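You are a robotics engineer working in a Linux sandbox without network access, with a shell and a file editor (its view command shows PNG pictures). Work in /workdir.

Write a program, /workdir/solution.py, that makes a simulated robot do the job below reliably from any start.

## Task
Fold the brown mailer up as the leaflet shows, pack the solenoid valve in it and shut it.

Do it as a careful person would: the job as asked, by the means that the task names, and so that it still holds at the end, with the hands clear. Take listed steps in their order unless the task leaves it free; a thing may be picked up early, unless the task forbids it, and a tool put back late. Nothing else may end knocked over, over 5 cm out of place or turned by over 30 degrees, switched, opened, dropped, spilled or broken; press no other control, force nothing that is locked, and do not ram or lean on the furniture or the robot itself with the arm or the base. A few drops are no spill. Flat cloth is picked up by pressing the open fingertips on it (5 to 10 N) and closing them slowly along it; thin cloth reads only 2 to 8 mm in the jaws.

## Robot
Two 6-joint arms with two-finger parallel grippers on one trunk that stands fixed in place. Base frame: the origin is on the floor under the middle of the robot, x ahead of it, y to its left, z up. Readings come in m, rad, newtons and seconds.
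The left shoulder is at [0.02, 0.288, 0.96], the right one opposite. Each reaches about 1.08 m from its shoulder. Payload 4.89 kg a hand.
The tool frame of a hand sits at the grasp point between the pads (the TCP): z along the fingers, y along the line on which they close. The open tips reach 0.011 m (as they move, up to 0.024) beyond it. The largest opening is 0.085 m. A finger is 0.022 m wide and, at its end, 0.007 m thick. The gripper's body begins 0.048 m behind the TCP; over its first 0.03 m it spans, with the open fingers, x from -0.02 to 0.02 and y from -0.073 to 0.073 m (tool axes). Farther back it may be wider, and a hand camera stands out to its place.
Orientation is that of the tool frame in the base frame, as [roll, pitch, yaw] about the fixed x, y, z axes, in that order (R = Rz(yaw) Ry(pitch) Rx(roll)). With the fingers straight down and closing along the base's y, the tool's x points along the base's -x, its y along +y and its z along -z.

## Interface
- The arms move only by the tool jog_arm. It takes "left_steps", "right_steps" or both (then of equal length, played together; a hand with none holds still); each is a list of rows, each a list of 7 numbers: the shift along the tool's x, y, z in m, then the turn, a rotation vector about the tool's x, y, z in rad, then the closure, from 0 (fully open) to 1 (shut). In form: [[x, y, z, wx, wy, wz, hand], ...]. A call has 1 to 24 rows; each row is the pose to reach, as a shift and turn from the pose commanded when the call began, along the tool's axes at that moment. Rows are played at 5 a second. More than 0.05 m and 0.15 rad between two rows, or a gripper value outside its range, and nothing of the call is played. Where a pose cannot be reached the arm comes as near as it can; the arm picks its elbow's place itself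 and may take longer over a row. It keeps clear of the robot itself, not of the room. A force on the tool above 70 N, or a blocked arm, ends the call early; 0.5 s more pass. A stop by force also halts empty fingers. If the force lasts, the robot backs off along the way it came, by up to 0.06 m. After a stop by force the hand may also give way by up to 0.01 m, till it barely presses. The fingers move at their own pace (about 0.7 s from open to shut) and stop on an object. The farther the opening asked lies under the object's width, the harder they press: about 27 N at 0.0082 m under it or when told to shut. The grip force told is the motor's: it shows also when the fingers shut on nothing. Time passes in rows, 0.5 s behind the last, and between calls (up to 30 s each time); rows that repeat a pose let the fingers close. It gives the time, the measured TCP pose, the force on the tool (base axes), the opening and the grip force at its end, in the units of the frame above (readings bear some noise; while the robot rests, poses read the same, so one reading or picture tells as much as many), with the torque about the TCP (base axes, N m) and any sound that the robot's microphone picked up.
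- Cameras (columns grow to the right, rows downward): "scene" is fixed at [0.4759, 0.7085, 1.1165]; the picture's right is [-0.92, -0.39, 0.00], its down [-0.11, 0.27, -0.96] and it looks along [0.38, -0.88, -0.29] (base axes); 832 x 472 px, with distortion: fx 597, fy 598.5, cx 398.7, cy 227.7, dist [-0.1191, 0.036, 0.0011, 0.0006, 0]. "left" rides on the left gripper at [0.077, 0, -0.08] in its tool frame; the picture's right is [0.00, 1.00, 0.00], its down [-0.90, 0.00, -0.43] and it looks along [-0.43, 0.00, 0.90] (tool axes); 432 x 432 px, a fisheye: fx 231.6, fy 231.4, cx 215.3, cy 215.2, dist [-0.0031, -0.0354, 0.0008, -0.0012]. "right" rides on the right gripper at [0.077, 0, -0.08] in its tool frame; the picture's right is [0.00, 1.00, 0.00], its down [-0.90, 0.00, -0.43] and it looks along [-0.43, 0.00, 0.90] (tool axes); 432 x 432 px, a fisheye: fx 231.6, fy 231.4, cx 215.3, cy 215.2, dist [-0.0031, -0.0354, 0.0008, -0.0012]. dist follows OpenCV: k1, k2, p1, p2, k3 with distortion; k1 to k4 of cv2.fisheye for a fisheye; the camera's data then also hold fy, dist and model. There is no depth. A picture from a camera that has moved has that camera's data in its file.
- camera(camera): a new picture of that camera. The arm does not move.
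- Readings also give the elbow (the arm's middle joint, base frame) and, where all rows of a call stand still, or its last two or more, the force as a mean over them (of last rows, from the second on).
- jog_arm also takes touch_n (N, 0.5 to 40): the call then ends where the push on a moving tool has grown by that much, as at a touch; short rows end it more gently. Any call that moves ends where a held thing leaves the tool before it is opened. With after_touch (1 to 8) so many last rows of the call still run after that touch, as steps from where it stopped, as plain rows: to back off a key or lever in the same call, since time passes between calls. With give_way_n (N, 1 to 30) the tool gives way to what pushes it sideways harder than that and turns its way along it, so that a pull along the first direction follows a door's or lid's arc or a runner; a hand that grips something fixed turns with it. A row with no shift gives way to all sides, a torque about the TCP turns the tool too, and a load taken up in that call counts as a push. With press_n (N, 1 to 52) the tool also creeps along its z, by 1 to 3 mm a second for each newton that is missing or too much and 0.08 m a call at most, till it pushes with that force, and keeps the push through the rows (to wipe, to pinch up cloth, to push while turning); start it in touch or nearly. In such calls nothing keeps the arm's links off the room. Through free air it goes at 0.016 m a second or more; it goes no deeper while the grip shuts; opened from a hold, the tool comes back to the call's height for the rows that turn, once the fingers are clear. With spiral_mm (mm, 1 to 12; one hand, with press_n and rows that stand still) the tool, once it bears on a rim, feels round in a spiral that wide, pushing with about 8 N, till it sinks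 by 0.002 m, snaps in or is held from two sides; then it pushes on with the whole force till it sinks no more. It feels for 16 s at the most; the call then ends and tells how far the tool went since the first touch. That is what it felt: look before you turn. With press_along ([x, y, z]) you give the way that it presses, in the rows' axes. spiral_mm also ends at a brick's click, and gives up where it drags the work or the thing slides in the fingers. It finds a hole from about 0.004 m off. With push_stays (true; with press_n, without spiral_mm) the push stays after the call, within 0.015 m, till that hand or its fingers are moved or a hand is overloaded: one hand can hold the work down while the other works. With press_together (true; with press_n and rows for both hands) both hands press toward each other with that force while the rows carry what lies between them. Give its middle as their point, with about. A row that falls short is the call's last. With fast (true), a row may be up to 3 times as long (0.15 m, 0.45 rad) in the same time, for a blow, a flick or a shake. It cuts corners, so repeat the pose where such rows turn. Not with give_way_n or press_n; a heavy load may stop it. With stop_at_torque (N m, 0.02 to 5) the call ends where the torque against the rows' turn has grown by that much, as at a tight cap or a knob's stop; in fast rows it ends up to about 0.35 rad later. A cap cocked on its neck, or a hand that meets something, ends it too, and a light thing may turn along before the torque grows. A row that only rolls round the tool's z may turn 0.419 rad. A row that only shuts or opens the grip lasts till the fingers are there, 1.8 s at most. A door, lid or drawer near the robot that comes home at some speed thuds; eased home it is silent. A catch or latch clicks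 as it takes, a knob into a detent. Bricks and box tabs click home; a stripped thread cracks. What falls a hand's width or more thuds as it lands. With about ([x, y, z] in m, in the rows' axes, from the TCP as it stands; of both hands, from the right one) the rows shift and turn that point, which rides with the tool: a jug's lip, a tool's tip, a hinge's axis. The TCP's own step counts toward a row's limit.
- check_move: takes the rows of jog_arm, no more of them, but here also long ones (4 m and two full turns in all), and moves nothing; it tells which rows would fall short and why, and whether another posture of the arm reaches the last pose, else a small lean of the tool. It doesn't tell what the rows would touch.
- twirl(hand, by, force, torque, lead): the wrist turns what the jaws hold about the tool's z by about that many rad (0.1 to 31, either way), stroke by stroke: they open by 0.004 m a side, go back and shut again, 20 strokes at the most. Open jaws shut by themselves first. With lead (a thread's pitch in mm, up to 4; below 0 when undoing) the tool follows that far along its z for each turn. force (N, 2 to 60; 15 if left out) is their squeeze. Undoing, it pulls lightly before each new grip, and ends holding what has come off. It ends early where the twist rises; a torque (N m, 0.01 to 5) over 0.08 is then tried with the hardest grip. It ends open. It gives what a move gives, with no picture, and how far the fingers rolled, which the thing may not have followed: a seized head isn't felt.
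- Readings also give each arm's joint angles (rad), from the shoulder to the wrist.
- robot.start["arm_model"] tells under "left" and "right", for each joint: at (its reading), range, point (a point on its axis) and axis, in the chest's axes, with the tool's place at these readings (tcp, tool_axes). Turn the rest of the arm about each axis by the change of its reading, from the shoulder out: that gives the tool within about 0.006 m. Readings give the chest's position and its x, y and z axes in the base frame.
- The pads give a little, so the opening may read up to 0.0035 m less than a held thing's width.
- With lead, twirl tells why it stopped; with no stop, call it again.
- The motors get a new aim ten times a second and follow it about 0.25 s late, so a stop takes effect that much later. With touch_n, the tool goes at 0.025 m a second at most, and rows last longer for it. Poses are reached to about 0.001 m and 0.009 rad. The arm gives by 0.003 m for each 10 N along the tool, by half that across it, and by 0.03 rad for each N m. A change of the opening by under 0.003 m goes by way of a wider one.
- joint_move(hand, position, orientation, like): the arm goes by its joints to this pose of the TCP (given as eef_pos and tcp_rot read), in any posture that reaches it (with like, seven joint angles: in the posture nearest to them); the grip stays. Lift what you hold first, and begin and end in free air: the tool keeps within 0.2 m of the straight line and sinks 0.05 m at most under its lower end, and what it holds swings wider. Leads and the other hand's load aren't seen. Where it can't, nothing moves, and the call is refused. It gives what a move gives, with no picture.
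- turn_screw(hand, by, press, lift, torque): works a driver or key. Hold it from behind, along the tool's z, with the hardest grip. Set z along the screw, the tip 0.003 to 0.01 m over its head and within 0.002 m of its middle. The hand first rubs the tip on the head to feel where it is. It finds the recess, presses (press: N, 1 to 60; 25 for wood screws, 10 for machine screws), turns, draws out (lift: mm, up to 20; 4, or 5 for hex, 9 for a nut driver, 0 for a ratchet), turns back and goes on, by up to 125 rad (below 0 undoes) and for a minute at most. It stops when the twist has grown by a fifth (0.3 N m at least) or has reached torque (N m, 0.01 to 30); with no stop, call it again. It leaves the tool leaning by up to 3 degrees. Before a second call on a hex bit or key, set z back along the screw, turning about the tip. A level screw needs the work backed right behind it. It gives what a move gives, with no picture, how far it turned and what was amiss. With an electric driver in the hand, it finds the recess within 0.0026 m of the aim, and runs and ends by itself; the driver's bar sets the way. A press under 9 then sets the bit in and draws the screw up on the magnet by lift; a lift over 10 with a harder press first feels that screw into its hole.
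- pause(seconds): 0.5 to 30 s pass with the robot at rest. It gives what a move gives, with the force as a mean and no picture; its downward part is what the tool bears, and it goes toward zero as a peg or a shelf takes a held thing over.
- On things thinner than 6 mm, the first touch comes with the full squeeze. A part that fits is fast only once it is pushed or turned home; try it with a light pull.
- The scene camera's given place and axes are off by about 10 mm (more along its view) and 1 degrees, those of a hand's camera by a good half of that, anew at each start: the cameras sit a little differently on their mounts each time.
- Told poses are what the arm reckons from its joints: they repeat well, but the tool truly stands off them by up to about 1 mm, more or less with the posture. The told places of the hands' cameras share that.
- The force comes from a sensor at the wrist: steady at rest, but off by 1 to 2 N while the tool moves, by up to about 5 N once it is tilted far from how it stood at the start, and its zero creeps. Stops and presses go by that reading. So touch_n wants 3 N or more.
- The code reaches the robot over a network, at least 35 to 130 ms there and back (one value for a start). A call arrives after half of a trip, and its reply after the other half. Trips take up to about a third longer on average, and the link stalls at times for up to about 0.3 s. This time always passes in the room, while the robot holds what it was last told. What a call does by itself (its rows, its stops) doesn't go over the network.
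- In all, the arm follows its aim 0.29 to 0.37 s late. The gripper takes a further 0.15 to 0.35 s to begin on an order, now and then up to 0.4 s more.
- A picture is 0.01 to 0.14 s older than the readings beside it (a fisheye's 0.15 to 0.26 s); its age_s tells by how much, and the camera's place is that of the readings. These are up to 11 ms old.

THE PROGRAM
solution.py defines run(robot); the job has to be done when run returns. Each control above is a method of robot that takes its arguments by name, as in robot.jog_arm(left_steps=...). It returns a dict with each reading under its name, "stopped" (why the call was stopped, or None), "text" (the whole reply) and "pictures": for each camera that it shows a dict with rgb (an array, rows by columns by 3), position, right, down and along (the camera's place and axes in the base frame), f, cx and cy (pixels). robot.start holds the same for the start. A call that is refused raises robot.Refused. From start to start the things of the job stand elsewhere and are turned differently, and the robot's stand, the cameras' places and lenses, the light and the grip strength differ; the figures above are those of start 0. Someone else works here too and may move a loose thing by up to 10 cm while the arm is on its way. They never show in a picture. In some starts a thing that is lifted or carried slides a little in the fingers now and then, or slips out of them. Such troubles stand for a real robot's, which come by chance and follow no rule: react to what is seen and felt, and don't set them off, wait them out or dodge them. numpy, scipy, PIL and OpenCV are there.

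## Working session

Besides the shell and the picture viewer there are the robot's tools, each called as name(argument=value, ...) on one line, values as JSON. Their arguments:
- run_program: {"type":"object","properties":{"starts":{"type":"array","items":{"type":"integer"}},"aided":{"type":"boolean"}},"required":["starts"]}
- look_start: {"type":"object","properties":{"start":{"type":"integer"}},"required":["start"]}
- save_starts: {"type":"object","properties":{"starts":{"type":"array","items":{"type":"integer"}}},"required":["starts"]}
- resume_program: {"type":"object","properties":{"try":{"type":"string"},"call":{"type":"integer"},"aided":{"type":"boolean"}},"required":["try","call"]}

Start 0 reads:
clock: 0.0
left_eef_pos: [0.5447, 0.1308, 1.0465]
left_tcp_rot: [-3.141, 0.0, 3.142]
left_ft_force: [0.0, 0.0, 0.0]
left_torque: [0.0, 0.0, 0.0]
left_width: 0.0851
left_grasp_force: 0.0
left_joint angles: [0.298, 0.159, 0.0, 1.648, 1.806, 1.571, 0.298]
left_elbow: [0.122, 0.394, 1.3802]
right_eef_pos: [0.5538, -0.247, 1.0398]
right_tcp_rot: [3.14, 0.0, -3.14]
right_ft_force: [0.0, 0.0, 0.0]
right_torque: [0.0, 0.0, 0.0]
right_width: 0.0851
right_grasp_force: 0.1
right_joint angles: [0.077, 0.065, 0.0, 1.77, 1.834, 1.569, 0.077]
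right_elbow: [0.087, -0.4109, 1.3842]
chest position: [-0.0001, 0.0, 0.96]
chest axes: [[1.0, 0.0, 0.0], [0.0, 1.0, 0.0], [0.0, 0.0, 1.0]]
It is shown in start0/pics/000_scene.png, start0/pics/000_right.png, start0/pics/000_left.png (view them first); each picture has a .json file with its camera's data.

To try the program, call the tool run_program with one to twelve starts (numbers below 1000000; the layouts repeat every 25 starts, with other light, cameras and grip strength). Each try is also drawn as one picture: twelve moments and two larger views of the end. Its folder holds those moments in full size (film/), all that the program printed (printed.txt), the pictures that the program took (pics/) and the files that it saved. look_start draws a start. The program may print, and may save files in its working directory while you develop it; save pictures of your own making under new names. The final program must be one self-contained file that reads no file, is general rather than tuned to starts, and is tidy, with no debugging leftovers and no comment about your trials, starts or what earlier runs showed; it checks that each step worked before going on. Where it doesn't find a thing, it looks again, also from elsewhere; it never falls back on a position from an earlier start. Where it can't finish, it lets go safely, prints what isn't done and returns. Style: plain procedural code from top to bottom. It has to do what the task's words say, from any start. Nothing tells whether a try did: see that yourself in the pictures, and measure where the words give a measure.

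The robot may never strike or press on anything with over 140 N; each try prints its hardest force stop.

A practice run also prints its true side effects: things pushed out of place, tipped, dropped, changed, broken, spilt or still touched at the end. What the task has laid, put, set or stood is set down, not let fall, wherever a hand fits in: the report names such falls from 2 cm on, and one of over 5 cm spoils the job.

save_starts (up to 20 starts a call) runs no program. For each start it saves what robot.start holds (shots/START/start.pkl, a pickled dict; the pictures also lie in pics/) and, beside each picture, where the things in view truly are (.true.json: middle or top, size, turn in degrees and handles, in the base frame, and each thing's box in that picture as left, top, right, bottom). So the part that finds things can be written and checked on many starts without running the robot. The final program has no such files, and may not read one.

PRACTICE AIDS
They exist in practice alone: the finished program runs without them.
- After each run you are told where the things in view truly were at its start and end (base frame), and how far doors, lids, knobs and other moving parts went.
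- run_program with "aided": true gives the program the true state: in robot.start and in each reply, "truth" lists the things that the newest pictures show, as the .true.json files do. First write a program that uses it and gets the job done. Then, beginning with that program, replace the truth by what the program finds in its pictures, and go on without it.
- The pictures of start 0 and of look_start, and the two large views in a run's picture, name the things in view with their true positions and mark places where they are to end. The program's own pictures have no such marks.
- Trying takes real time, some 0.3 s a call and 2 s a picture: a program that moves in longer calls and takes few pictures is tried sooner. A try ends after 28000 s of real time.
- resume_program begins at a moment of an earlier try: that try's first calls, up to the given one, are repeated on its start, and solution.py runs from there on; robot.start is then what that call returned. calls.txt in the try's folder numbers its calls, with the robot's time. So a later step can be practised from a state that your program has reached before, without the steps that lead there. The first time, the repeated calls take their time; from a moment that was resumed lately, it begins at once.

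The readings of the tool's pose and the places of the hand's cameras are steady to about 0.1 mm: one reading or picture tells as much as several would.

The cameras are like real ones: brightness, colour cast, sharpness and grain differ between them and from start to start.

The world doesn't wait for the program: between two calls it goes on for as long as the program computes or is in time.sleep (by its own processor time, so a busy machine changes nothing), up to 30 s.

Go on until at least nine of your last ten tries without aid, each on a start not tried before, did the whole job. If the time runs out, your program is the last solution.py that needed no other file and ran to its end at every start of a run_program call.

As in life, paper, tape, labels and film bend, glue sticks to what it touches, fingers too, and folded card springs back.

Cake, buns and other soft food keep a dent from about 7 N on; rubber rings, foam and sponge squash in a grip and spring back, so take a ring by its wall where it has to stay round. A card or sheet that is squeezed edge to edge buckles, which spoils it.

```bash
cd /workdir; ls -laR . | head -50; cat start0/pics/*.json; nproc; free -g
```

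```text
.:
total 16
drwxr-xr-x  4 agent agent 4096 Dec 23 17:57 .
drwxr-xr-x 22 root  root  4096 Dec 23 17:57 ..
drwxr-xr-x  2 agent agent 4096 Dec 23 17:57 pics
drwxr-xr-x  3 agent agent 4096 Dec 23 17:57 start0

./pics:
total 8
drwxr-xr-x 2 agent agent 4096 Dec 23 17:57 .
drwxr-xr-x 4 agent agent 4096 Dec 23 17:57 ..

./start0:
total 12
drwxr-xr-x 3 agent agent 4096 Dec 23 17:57 .
drwxr-xr-x 4 agent agent 4096 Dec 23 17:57 ..
drwxr-xr-x 2 agent agent 4096 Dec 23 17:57 pics

./start0/pics:
total 1164
drwxr-xr-x 2 agent agent   4096 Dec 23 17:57 .
drwxr-xr-x 3 agent agent   4096 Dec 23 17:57 ..
-rw-r--r-- 1 agent agent    270 Jan  1  1970 000_left.json
-rw-r--r-- 1 agent agent 303543 Jan  1  1970 000_left.png
-rw-r--r-- 1 agent agent    274 Jan  1  1970 000_right.json
-rw-r--r-- 1 agent agent 255261 Jan  1  1970 000_right.png
-rw-r--r-- 1 agent agent    274 Jan  1  1970 000_scene.json
-rw-r--r-- 1 agent agent 605626 Jan  1  1970 000_scene.png
{"position": [0.4683, 0.1309, 1.1265], "right": [0.0004, 1.0, -0.001], "down": [0.9021, -0.0, 0.4315], "along": [0.4315, -0.001, -0.9021], "f": 231.6, "cx": 215.3, "cy": 215.2, "fy": 231.4, "dist": [-0.0031, -0.0354, 0.0008, -0.0012], "model": "fisheye", "age_s": 0.207}{"position": [0.4769, -0.2483, 1.1196], "right": [-0.0008, 1.0, 0.0009], "down": [0.9021, 0.0003, 0.4316], "along": [0.4316, 0.0011, -0.9021], "f": 231.6, "cx": 215.3, "cy": 215.2, "fy": 231.4, "dist": [-0.0031, -0.0354, 0.0008, -0.0012], "model": "fisheye", "age_s": 0.235}{"position": [0.4759, 0.7085, 1.1165], "right": [-0.9195, -0.393, 0.0], "down": [-0.1143, 0.2675, -0.9568], "along": [0.3761, -0.8798, -0.2909], "f": 597.0, "cx": 398.7, "cy": 227.7, "fy": 598.5, "dist": [-0.1191, 0.036, 0.0011, 0.0006, 0], "model": "radial", "age_s": 0.03}2
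               total        used        free      shared  buff/cache   available
Mem:               3           0           3           0           0           3
Swap:              0           0           0
```

View /workdir/start0/pics/000_scene.png

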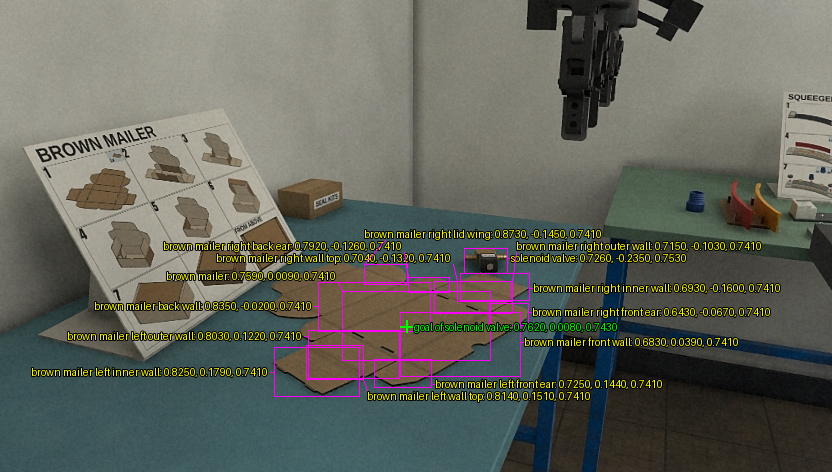

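View /workdir/start0/pics/000_left.png

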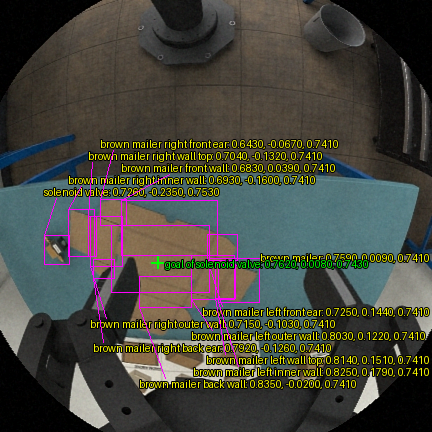

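View /workdir/start0/pics/000_right.png

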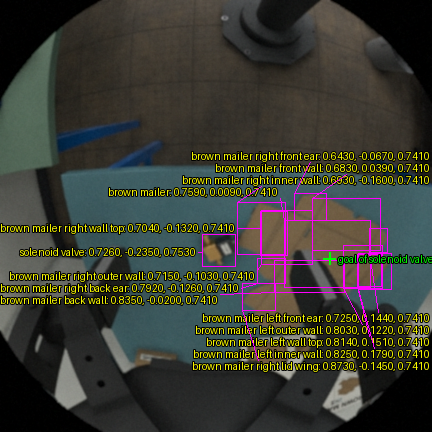

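save_starts(starts=[0,1,2,3,4,5,6,7,8,9,10,11])

```text
shots/0: start.pkl, pics/000_scene.true.json, pics/000_right.true.json, pics/000_left.true.json
shots/1: start.pkl, pics/000_scene.true.json, pics/000_right.true.json, pics/000_left.true.json
shots/2: start.pkl, pics/000_scene.true.json, pics/000_right.true.json, pics/000_left.true.json
shots/3: start.pkl, pics/000_scene.true.json, pics/000_right.true.json, pics/000_left.true.json
shots/4: start.pkl, pics/000_scene.true.json, pics/000_right.true.json, pics/000_left.true.json
shots/5: start.pkl, pics/000_scene.true.json, pics/000_right.true.json, pics/000_left.true.json
shots/6: start.pkl, pics/000_scene.true.json, pics/000_right.true.json, pics/000_left.true.json
shots/7: start.pkl, pics/000_scene.true.json, pics/000_right.true.json, pics/000_left.true.json
shots/8: start.pkl, pics/000_scene.true.json, pics/000_right.true.json, pics/000_left.true.json
shots/9: start.pkl, pics/000_scene.true.json, pics/000_right.true.json, pics/000_left.true.json
shots/10: start.pkl, pics/000_scene.true.json, pics/000_right.true.json, pics/000_left.true.json
shots/11: start.pkl, pics/000_scene.true.json, pics/000_right.true.json, pics/000_left.true.json
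```

```bash
cd /workdir; ls -la shots/0 shots/0/pics; cat shots/0/pics/000_scene.true.json; python3 -c "
import pickle
d=pickle.load(open('shots/0/start.pkl','rb'))
for k,v in d.items():
    if k=='pictures':
        for c,p in v.items(): print(c,{a:(b if a!='rgb' else b.shape) for a,b in p.items()})
    else: print(k,v)
"; python3 -c "import cv2,scipy,numpy,sys;print(cv2.__version__,scipy.__version__,numpy.__version__,sys.version)"; pip list 2>/dev/null
```

```text
shots/0:
total 2264
drwxr-xr-x  3 agent agent    4096 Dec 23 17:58 .
drwxr-xr-x 14 agent agent    4096 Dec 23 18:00 ..
drwxr-xr-x  2 agent agent    4096 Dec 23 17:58 pics
-rw-r--r--  1 agent agent 2302766 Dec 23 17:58 start.pkl

shots/0/pics:
total 1168
drwxr-xr-x 2 agent agent   4096 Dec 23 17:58 .
drwxr-xr-x 3 agent agent   4096 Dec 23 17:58 ..
-rw-r--r-- 1 agent agent    270 Jan  1  1970 000_left.json
-rw-r--r-- 1 agent agent 301753 Jan  1  1970 000_left.png
-rw-r--r-- 1 agent agent   3299 Jan  1  1970 000_left.true.json
-rw-r--r-- 1 agent agent    274 Jan  1  1970 000_right.json
-rw-r--r-- 1 agent agent 240197 Jan  1  1970 000_right.png
-rw-r--r-- 1 agent agent   3336 Jan  1  1970 000_right.true.json
-rw-r--r-- 1 agent agent    274 Jan  1  1970 000_scene.json
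-rw-r--r-- 1 agent agent 616747 Jan  1  1970 000_scene.png
-rw-r--r-- 1 agent agent   3336 Jan  1  1970 000_scene.true.json
{"time_s": 0.0, "things": [{"name": "brown mailer", "centre": [0.759, 0.009, 0.741], "size": [0.186, 0.108, 0.003], "yaw": -111.0, "tilt": 0, "foot_top_z": [0.74, 0.743], "box": [342, 291, 490, 360]}, {"name": "solenoid valve", "centre": [0.726, -0.235, 0.753], "size": [0.074, 0.059, 0.027], "yaw": 26.0, "tilt": 0, "foot_top_z": [0.74, 0.767], "box": [464, 248, 507, 273]}, {"name": "brown mailer inside", "top": [0.762, 0.008, 0.743], "size": [0.142, 0.081], "yaw": -111.0}, {"name": "brown mailer right inner wall", "centre": [0.693, -0.16, 0.741], "handles": [[0.686, -0.178, 0.741]], "moves": "turns", "axis": [-0.93, 0.36, 0.0], "pivot": [0.703, -0.135, 0.741], "now": 0.0, "shut_open": [90.0, 0.0], "box": [460, 273, 529, 300]}, {"name": "brown mailer front wall", "centre": [0.683, 0.039, 0.741], "moves": "turns", "axis": [0.36, 0.93, 0.0], "pivot": [0.708, 0.029, 0.741], "now": 0.0, "shut_open": [90.0, 0.0], "box": [400, 312, 520, 376]}, {"name": "brown mailer right wall top", "centre": [0.704, -0.132, 0.741], "moves": "turns", "axis": [-0.93, 0.36, 0.0], "pivot": [0.705, -0.129, 0.741], "now": 0.0, "shut_open": [90.0, 0.0], "box": [457, 281, 511, 301]}, {"name": "brown mailer left front ear", "centre": [0.725, 0.144, 0.741], "handles": [[0.735, 0.16, 0.741]], "moves": "turns", "axis": [0.93, -0.36, 0.0], "pivot": [0.715, 0.123, 0.741], "now": -0.0, "shut_open": [90.0, 0.0], "box": [374, 359, 431, 387]}, {"name": "brown mailer right front ear", "centre": [0.643, -0.067, 0.741], "handles": [[0.64, -0.086, 0.741]], "moves": "turns", "axis": [-0.93, 0.36, 0.0], "pivot": [0.65, -0.045, 0.741], "now": -0.0, "shut_open": [90.0, 0.0], "box": [489, 303, 528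, 325]}, {"name": "brown mailer right outer wall", "centre": [0.715, -0.103, 0.741], "moves": "turns", "axis": [-0.93, 0.36, 0.0], "pivot": [0.725, -0.078, 0.741], "now": -0.0, "shut_open": [90.0, 0.0], "box": [434, 281, 512, 313]}, {"name": "brown mailer left outer wall", "centre": [0.803, 0.122, 0.741], "moves": "turns", "axis": [0.93, -0.36, 0.0], "pivot": [0.793, 0.096, 0.741], "now": -0.0, "shut_open": [90.0, 0.0], "box": [308, 330, 399, 378]}, {"name": "brown mailer right back ear", "centre": [0.792, -0.126, 0.741], "handles": [[0.782, -0.141, 0.741]], "moves": "turns", "axis": [-0.93, 0.36, 0.0], "pivot": [0.803, -0.104, 0.741], "now": 0.0, "shut_open": [90.0, 0.0], "box": [408, 277, 449, 292]}, {"name": "brown mailer left wall top", "centre": [0.814, 0.151, 0.741], "moves": "turns", "axis": [0.93, -0.36, 0.0], "pivot": [0.812, 0.148, 0.741], "now": 0.0, "shut_open": [90.0, 0.0], "box": [306, 345, 363, 379]}, {"name": "brown mailer left inner wall", "centre": [0.825, 0.179, 0.741], "handles": [[0.832, 0.197, 0.741]], "moves": "turns", "axis": [0.93, -0.36, 0.0], "pivot": [0.815, 0.154, 0.741], "now": 0.0, "shut_open": [90.0, 0.0], "box": [274, 347, 359, 396]}, {"name": "brown mailer back wall", "centre": [0.835, -0.02, 0.741], "moves": "turns", "axis": [-0.36, -0.93, 0.0], "pivot": [0.809, -0.01, 0.741], "now": -0.0, "shut_open": [90.0, 0.0], "box": [318, 282, 430, 331]}, {"name": "brown mailer right lid wing", "centre": [0.873, -0.145, 0.741], "handles": [[0.877, -0.165, 0.741]], "moves": "turns", "axis": [-0.93, 0.36, 0.0], "pivot": [0.878, -0.125, 0.741], "now": 0.0, "shut_open": [90.0, 0.0], "box": [364, 264, 407, 284]}]}stopped None
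text clock: 0.0
left_eef_pos: [0.5447, 0.1308, 1.0465]
left_tcp_rot: [-3.141, 0.0, 3.142]
left_ft_force: [0.0, 0.0, 0.0]
left_torque: [0.0, 0.0, 0.0]
left_width: 0.0851
left_grasp_force: 0.0
left_joint angles: [0.298, 0.159, 0.0, 1.648, 1.806, 1.571, 0.298]
left_elbow: [0.122, 0.394, 1.3802]
right_eef_pos: [0.5538, -0.247, 1.0398]
right_tcp_rot: [3.14, 0.0, -3.14]
right_ft_force: [0.0, 0.0, 0.0]
right_torque: [0.0, 0.0, 0.0]
right_width: 0.0851
right_grasp_force: 0.1
right_joint angles: [0.077, 0.065, 0.0, 1.77, 1.834, 1.569, 0.077]
right_elbow: [0.087, -0.4109, 1.3842]
chest position: [-0.0001, 0.0, 0.96]
chest axes: [[1.0, 0.0, 0.0], [0.0, 1.0, 0.0], [0.0, 0.0, 1.0]]
clock 0.0
left_eef_pos [0.5447, 0.1308, 1.0465]
left_tcp_rot [-3.141, 0.0, 3.142]
left_ft_force [0.0, 0.0, 0.0]
left_torque [0.0, 0.0, 0.0]
left_width 0.0851
left_grasp_force 0.0
left_joint angles [0.298, 0.159, 0.0, 1.648, 1.806, 1.571, 0.298]
left_elbow [0.122, 0.394, 1.3802]
right_eef_pos [0.5538, -0.247, 1.0398]
right_tcp_rot [3.14, 0.0, -3.14]
right_ft_force [0.0, 0.0, 0.0]
right_torque [0.0, 0.0, 0.0]
right_width 0.0851
right_grasp_force 0.1
right_joint angles [0.077, 0.065, 0.0, 1.77, 1.834, 1.569, 0.077]
right_elbow [0.087, -0.4109, 1.3842]
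chest position [-0.0001, 0.0, 0.96]
chest axes [[1.0, 0.0, 0.0], [0.0, 1.0, 0.0], [0.0, 0.0, 1.0]]
scene {'position': array([0.4759, 0.7085, 1.1165]), 'right': array([-0.9195, -0.393 ,  0.    ]), 'down': array([-0.1143,  0.2675, -0.9568]), 'along': array([ 0.3761, -0.8798, -0.2909]), 'f': 597.0, 'cx': 398.7, 'cy': 227.7, 'fy': 598.5, 'dist': array([-0.1191,  0.036 ,  0.0011,  0.0006,  0.    ]), 'model': 'radial', 'age_s': 0.03, 'rgb': (472, 832, 3)}
right {'position': array([ 0.4769, -0.2483,  1.1196]), 'right': array([-8.e-04,  1.e+00,  9.e-04]), 'down': array([9.021e-01, 3.000e-04, 4.316e-01]), 'along': array([ 0.4316,  0.0011, -0.9021]), 'f': 231.6, 'cx': 215.3, 'cy': 215.2, 'fy': 231.4, 'dist': array([-0.0031, -0.0354,  0.0008, -0.0012]), 'model': 'fisheye', 'age_s': 0.235, 'rgb': (432, 432, 3)}
left {'position': array([0.4683, 0.1309, 1.1265]), 'right': array([ 4.e-04,  1.e+00, -1.e-03]), 'down': array([ 0.9021, -0.    ,  0.4315]), 'along': array([ 0.4315, -0.001 , -0.9021]), 'f': 231.6, 'cx': 215.3, 'cy': 215.2, 'fy': 231.4, 'dist': array([-0.0031, -0.0354,  0.0008, -0.0012]), 'model': 'fisheye', 'age_s': 0.207, 'rgb': (432, 432, 3)}
arm_model {'left': {'at': [0.2981, 0.15865, 0.0, 1.64724, 1.80607, 1.57045, 0.29793], 'range': [[-2.96706, 2.96706], [-1.65806, 1.95477], [0.0, 0.0], [0.03491, 2.86234], [-1.15192, 4.76475], [-2.96706, 2.96706], [-3.05433, 3.05433]], 'point': [[0.06, 0.42, 0.0], [0.0195, 0.2881, 0.0], [0.0195, 0.2881, 0.0], [0.1221, 0.3936, 0.4197], [0.4865, 0.2816, 0.3284], [0.4492, 0.1602, 0.3284], [0.5448, 0.1308, 0.2284]], 'axis': [[0.0, 0.0, -1.0], [0.2937, 0.9559, 0.0], [0.0, 0.0, 0.0], [0.2937, 0.9559, 0.0], [-0.2937, -0.9559, 0.0], [0.9559, -0.2937, 0.0001], [0.0, 0.0004, 1.0]], 'slides': [False, False, False, False, False, False, False], 'tcp':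 [0.5448, 0.1308, 0.0863], 'tool_axes': [[-1.0, 0.0001, 0.0], [0.0001, 1.0, -0.0004], [0.0, -0.0004, -1.0]]}, 'right': {'at': [0.07749, 0.0644, 0.0, 1.77011, 1.83452, 1.56957, 0.07645], 'range': [[-2.96706, 2.96706], [-1.65806, 1.95477], [0.0, 0.0], [0.03491, 2.86234], [-1.15192, 4.76475], [-2.96706, 2.96706], [-3.05433, 3.05433]], 'point': [[0.06, -0.42, 0.0], [0.0493, -0.2824, 0.0], [0.0493, -0.2824, 0.0], [0.0867, -0.4109, 0.4241], [0.464, -0.3816, 0.3219], [0.4542, -0.255, 0.3219], [0.5539, -0.2472, 0.2219]], 'axis': [[0.0, 0.0, 1.0], [-0.0774, 0.997, 0.0], [0.0, 0.0, 0.0], [-0.0774, 0.997, 0.0], [0.0774, -0.997, 0.0], [-0.997, -0.0774, 0.0], [-0.0001, 0.0012, -1.0]], 'slides': [False, False, False, False, False, False, False], 'tcp': [0.5539, -0.247, 0.0799], 'tool_axes': [[-1.0, -0.0009, 0.0001], [-0.0009, 1.0, 0.0012], [-0.0001, 0.0012, -1.0]]}}
4.12.0 1.16.1 2.3.5 3.13.15 (main, Aug  5 2026, 12:25:43) [GCC 15.3.0]
```

View /workdir/shots/0/pics/000_scene.png

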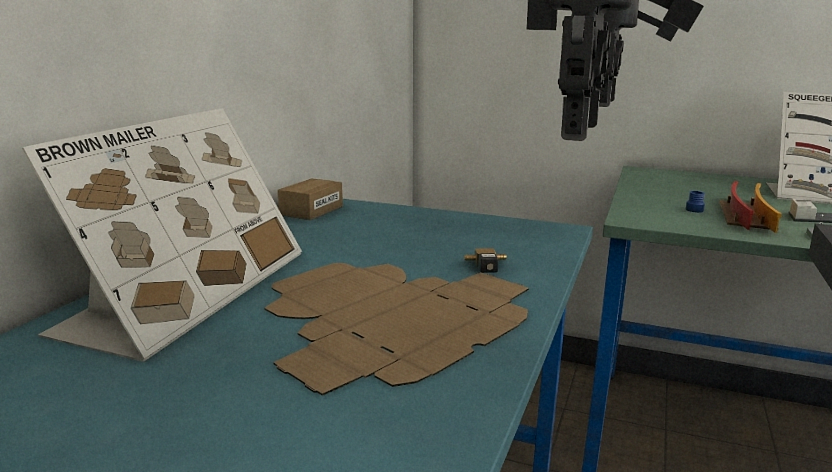

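```bash
cd /workdir; mkdir -p tmp; python3 -c "
from PIL import Image
import numpy as np
ims=[Image.open(f'shots/{i}/pics/000_scene.png').convert('RGB') for i in range(12)]
for k in range(2):
    W=Image.new('RGB',(832*2,472*3))
    for j in range(6):
        W.paste(ims[k*6+j],((j%2)*832,(j//2)*472))
    W.save(f'tmp/sheet{k}.png')
ims[0].crop((10,100,320,370)).resize((1240,1080),Image.LANCZOS).save('tmp/leaf0.png')
"
python3 - <<'E'
import json
for i in range(12):
    d=json.load(open(f'/workdir/shots/{i}/pics/000_scene.true.json'))
    print(i,[ (t['name'],t.get('centre',t.get('top')),t.get('size'),t.get('yaw')) for t in d['things'] if 'size' in t])
E
```

```text
0 [('brown mailer', [0.759, 0.009, 0.741], [0.186, 0.108, 0.003], -111.0), ('solenoid valve', [0.726, -0.235, 0.753], [0.074, 0.059, 0.027], 26.0), ('brown mailer inside', [0.762, 0.008, 0.743], [0.142, 0.081], -111.0)]
1 [('brown mailer', [0.726, -0.041, 0.741], [0.186, 0.108, 0.003], -89.0), ('solenoid valve', [0.801, -0.371, 0.753], [0.074, 0.059, 0.027], 144.0), ('brown mailer inside', [0.73, -0.041, 0.743], [0.142, 0.081], -89.0)]
2 [('brown mailer', [0.773, -0.018, 0.741], [0.186, 0.108, 0.003], -94.0), ('solenoid valve', [0.949, -0.243, 0.753], [0.074, 0.059, 0.027], 119.0), ('brown mailer inside', [0.777, -0.018, 0.743], [0.142, 0.081], -94.0)]
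3 [('brown mailer', [0.78, 0.001, 0.741], [0.186, 0.108, 0.003], -49.0), ('solenoid valve', [0.833, -0.332, 0.753], [0.074, 0.059, 0.027], 167.0), ('brown mailer inside', [0.783, 0.003, 0.743], [0.142, 0.081], -49.0)]
4 [('brown mailer', [0.789, -0.03, 0.741], [0.186, 0.108, 0.003], 35.0), ('solenoid valve', [0.903, -0.323, 0.753], [0.074, 0.059, 0.027], 88.0), ('brown mailer inside', [0.787, -0.027, 0.743], [0.142, 0.081], 35.0)]
5 [('brown mailer', [0.745, 0.013, 0.741], [0.186, 0.108, 0.003], -48.0), ('solenoid valve', [0.851, -0.205, 0.753], [0.074, 0.059, 0.027], -155.0), ('brown mailer inside', [0.748, 0.016, 0.743], [0.142, 0.081], -48.0)]
6 [('brown mailer', [0.727, 0.037, 0.741], [0.186, 0.108, 0.003], -63.0), ('solenoid valve', [0.938, -0.218, 0.753], [0.074, 0.059, 0.027], 97.0), ('brown mailer inside', [0.731, 0.039, 0.743], [0.142, 0.081], -63.0)]
7 [('brown mailer', [0.755, -0.081, 0.741], [0.186, 0.108, 0.003], -88.0), ('solenoid valve', [0.885, -0.391, 0.753], [0.074, 0.059, 0.027], -27.0), ('brown mailer inside', [0.759, -0.081, 0.743], [0.142, 0.081], -88.0)]
8 [('brown mailer', [0.751, 0.125, 0.741], [0.186, 0.108, 0.003], -102.0), ('solenoid valve', [0.817, -0.196, 0.753], [0.074, 0.059, 0.027], 111.0), ('brown mailer inside', [0.755, 0.124, 0.743], [0.142, 0.081], -102.0)]
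9 [('brown mailer', [0.655, -0.272, 0.741], [0.186, 0.108, 0.003], -88.0), ('solenoid valve', [0.911, -0.48, 0.753], [0.074, 0.059, 0.027], 37.0), ('brown mailer inside', [0.659, -0.272, 0.743], [0.142, 0.081], -88.0)]
10 [('brown mailer', [0.742, -0.13, 0.741], [0.186, 0.108, 0.003], -94.0), ('solenoid valve', [0.853, -0.309, 0.753], [0.074, 0.059, 0.027], 85.0), ('brown mailer inside', [0.746, -0.13, 0.743], [0.142, 0.081], -94.0)]
11 [('brown mailer', [0.838, 0.088, 0.741], [0.186, 0.108, 0.003], 56.0), ('solenoid valve', [0.88, -0.205, 0.753], [0.074, 0.059, 0.027], 122.0), ('brown mailer inside', [0.834, 0.09, 0.743], [0.142, 0.081], 56.0)]
```

View /workdir/tmp/sheet0.png

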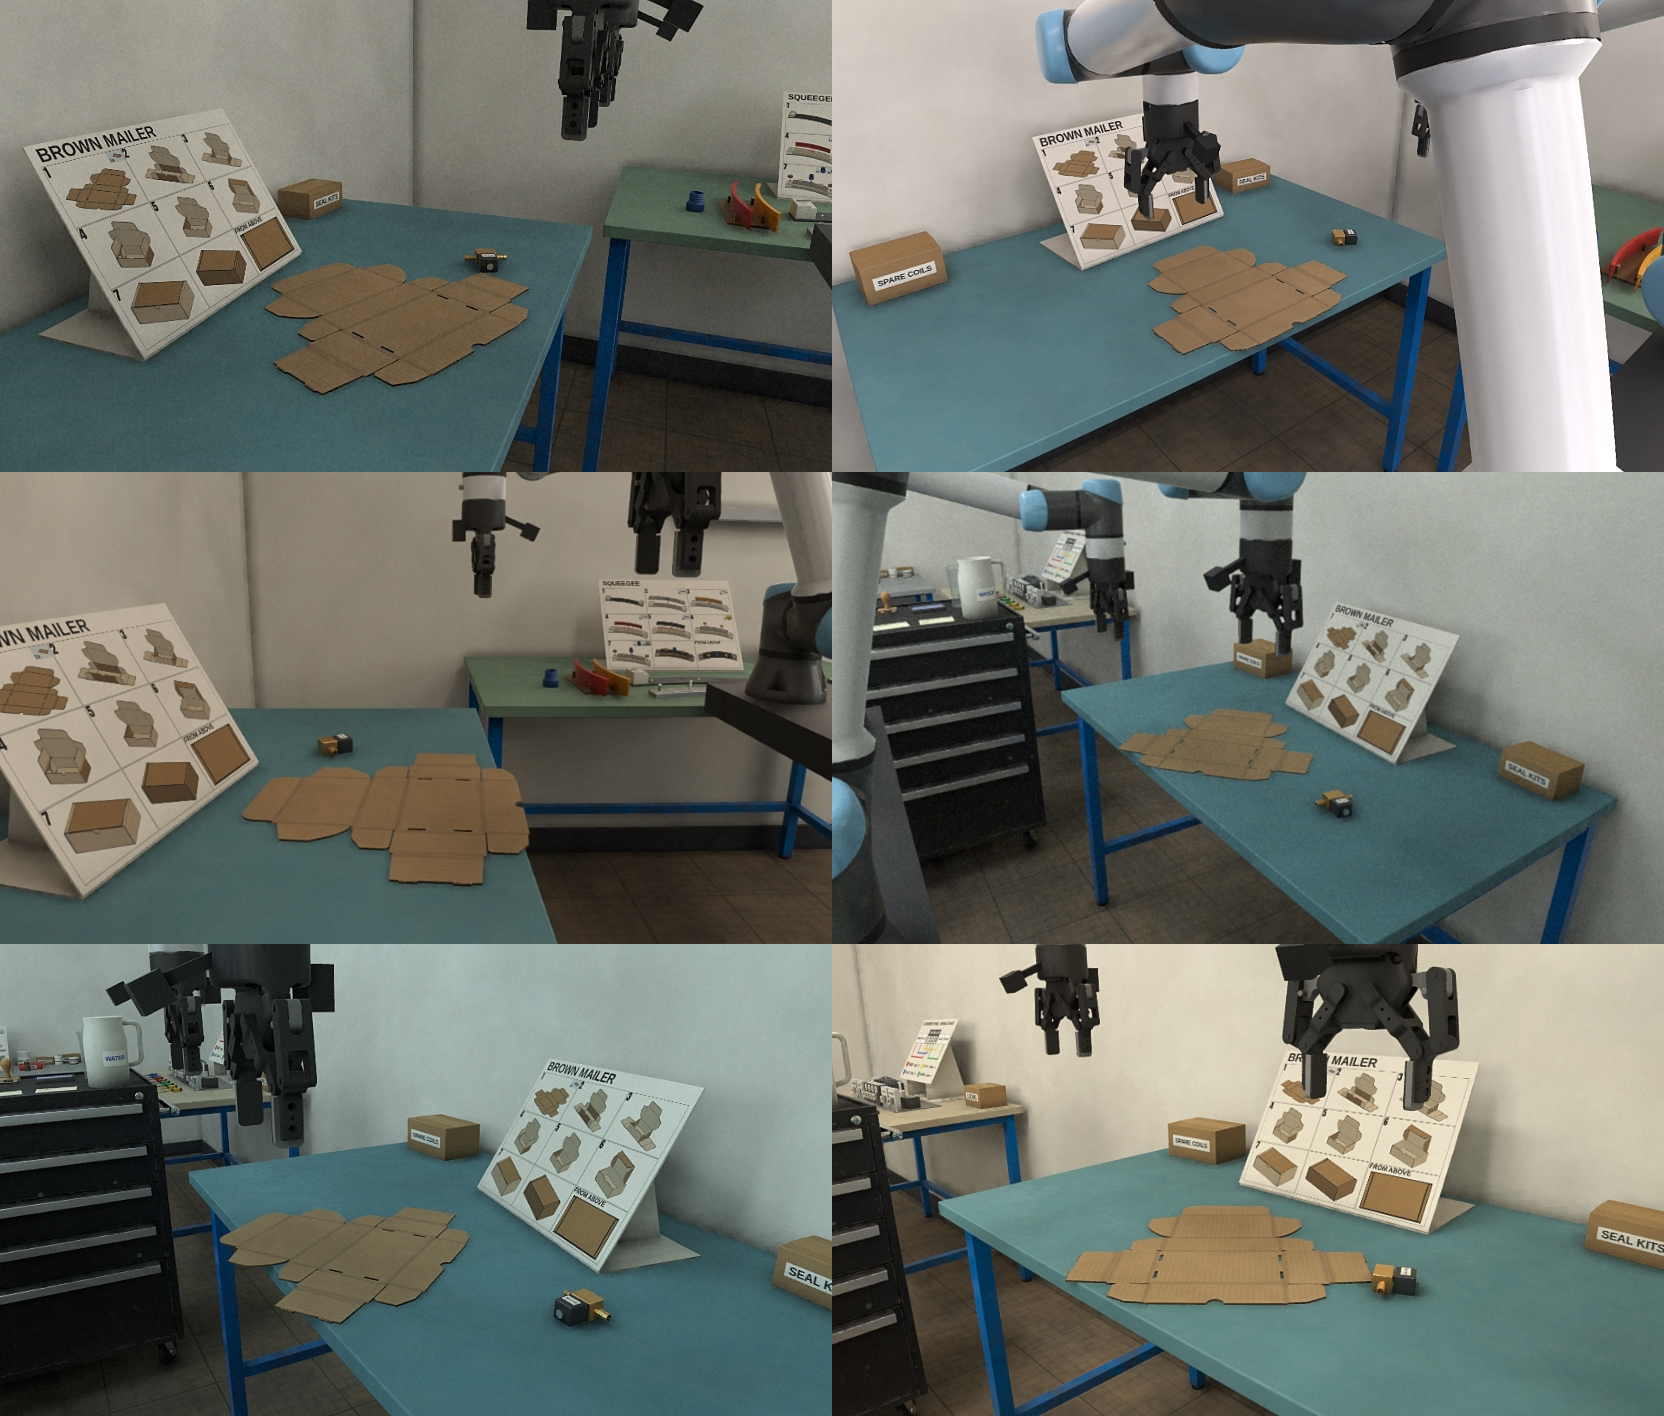

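View /workdir/tmp/sheet1.png

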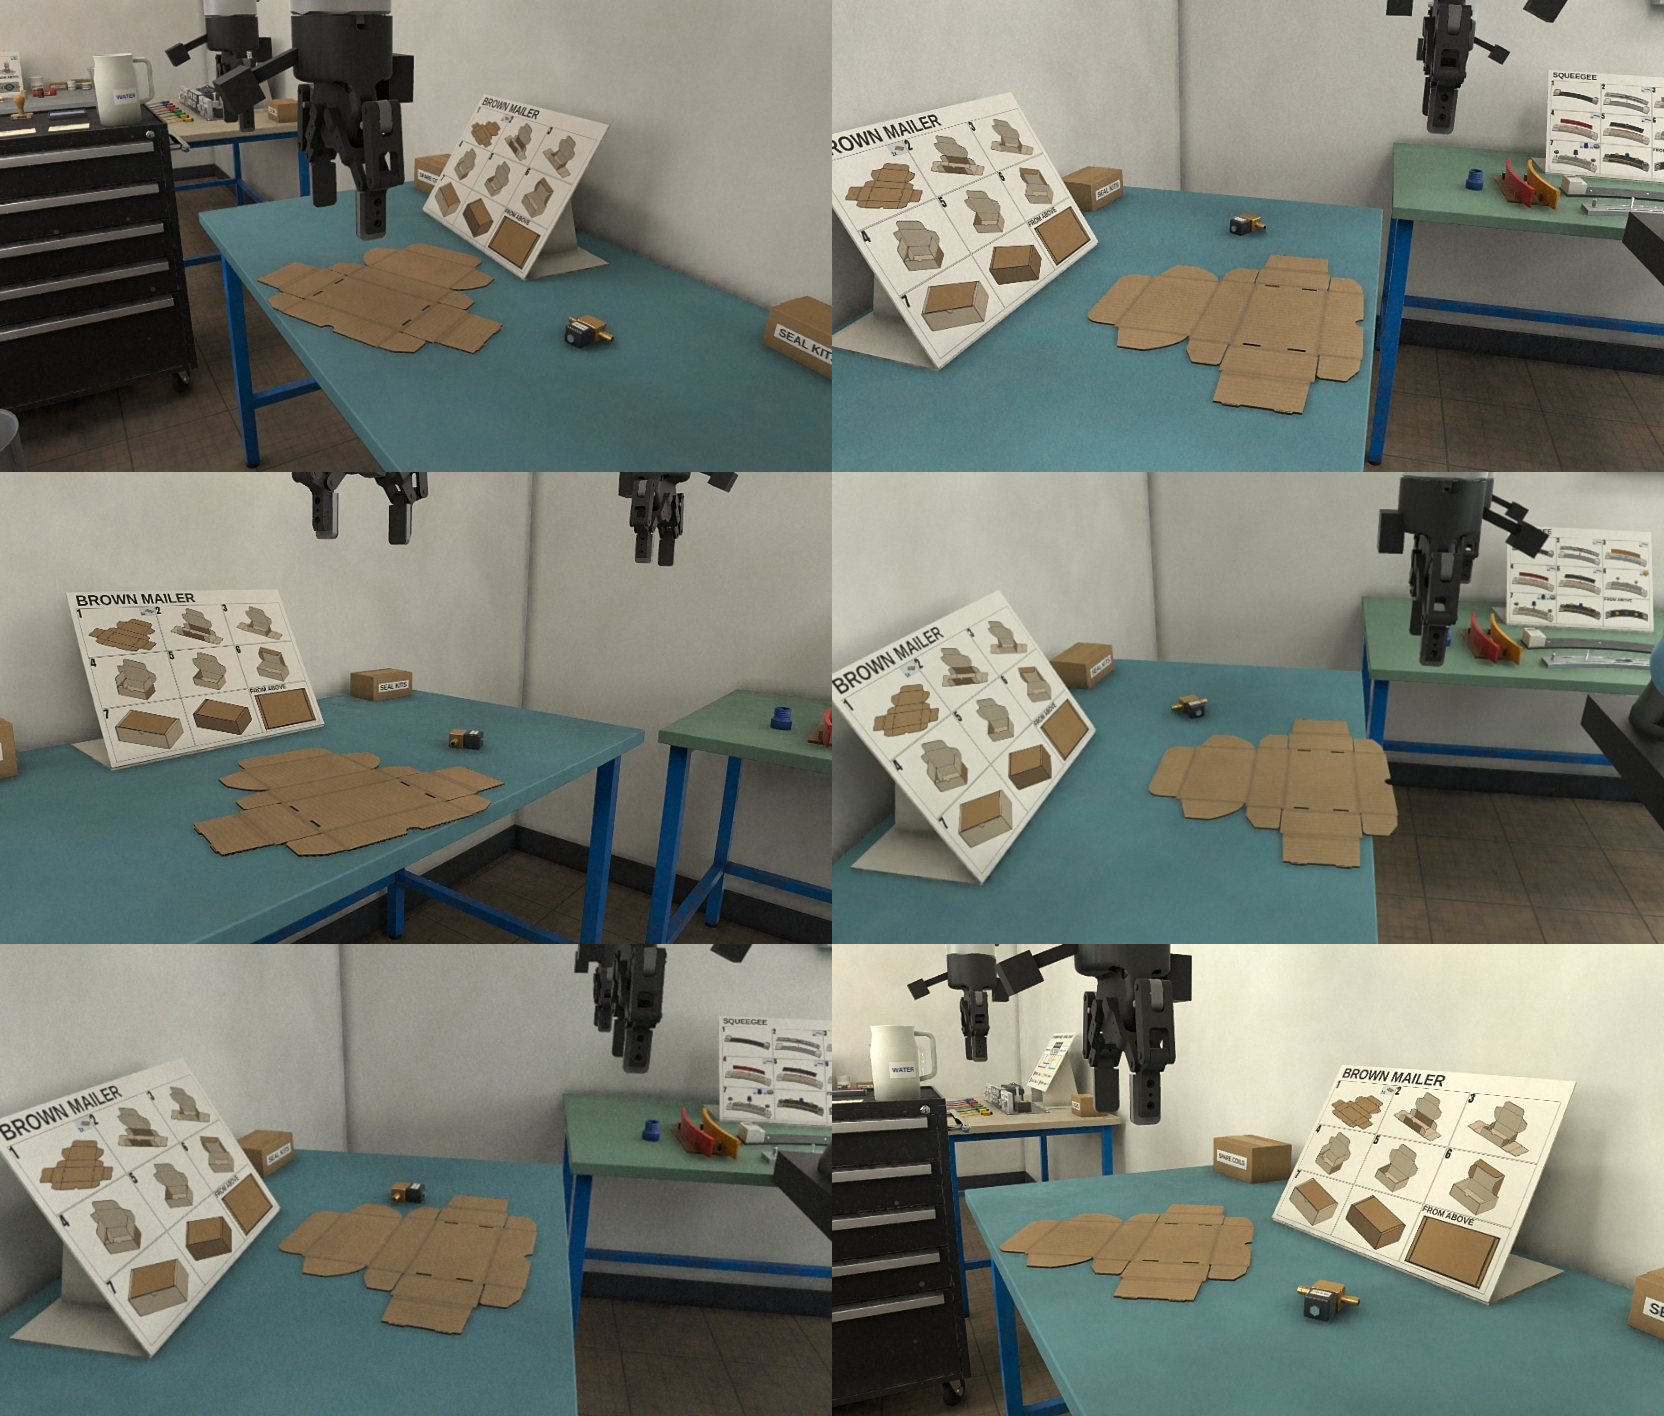

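View /workdir/tmp/leaf0.png

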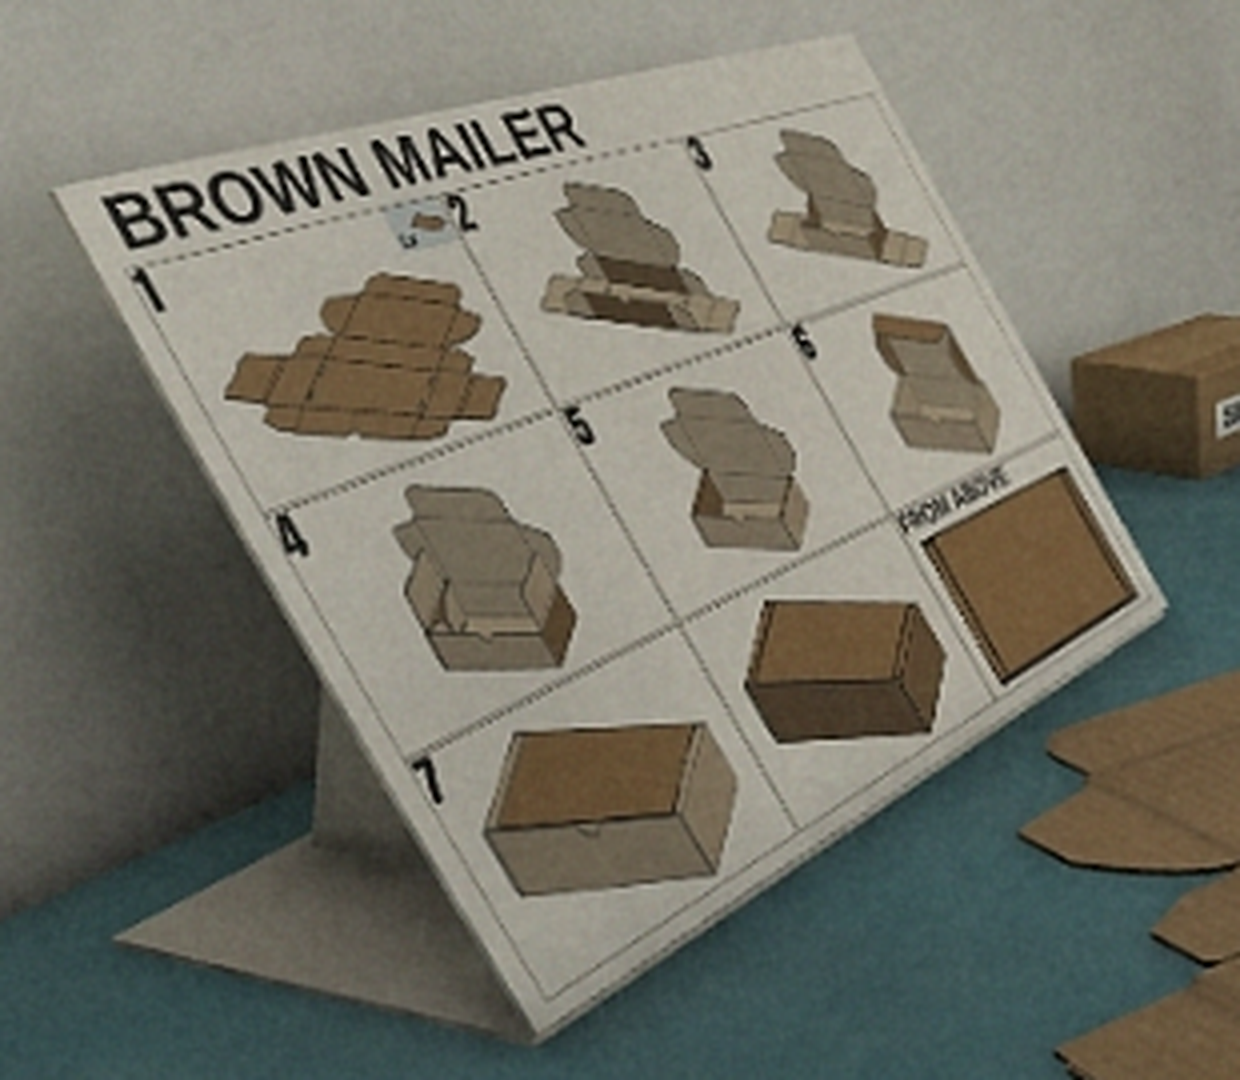

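save_starts(starts=[12,13,14,15,16,17,18,19,20,21,22,23,24])

```text
shots/12: start.pkl, pics/000_scene.true.json, pics/000_right.true.json, pics/000_left.true.json
shots/13: start.pkl, pics/000_scene.true.json, pics/000_right.true.json, pics/000_left.true.json
shots/14: start.pkl, pics/000_scene.true.json, pics/000_right.true.json, pics/000_left.true.json
shots/15: start.pkl, pics/000_scene.true.json, pics/000_right.true.json, pics/000_left.true.json
shots/16: start.pkl, pics/000_scene.true.json, pics/000_right.true.json, pics/000_left.true.json
shots/17: start.pkl, pics/000_scene.true.json, pics/000_right.true.json, pics/000_left.true.json
shots/18: start.pkl, pics/000_scene.true.json, pics/000_right.true.json, pics/000_left.true.json
shots/19: start.pkl, pics/000_scene.true.json, pics/000_right.true.json, pics/000_left.true.json
shots/20: start.pkl, pics/000_scene.true.json, pics/000_right.true.json, pics/000_left.true.json
shots/21: start.pkl, pics/000_scene.true.json, pics/000_right.true.json, pics/000_left.true.json
shots/22: start.pkl, pics/000_scene.true.json, pics/000_right.true.json, pics/000_left.true.json
shots/23: start.pkl, pics/000_scene.true.json, pics/000_right.true.json, pics/000_left.true.json
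shots/24: start.pkl, pics/000_scene.true.json, pics/000_right.true.json, pics/000_left.true.json
```

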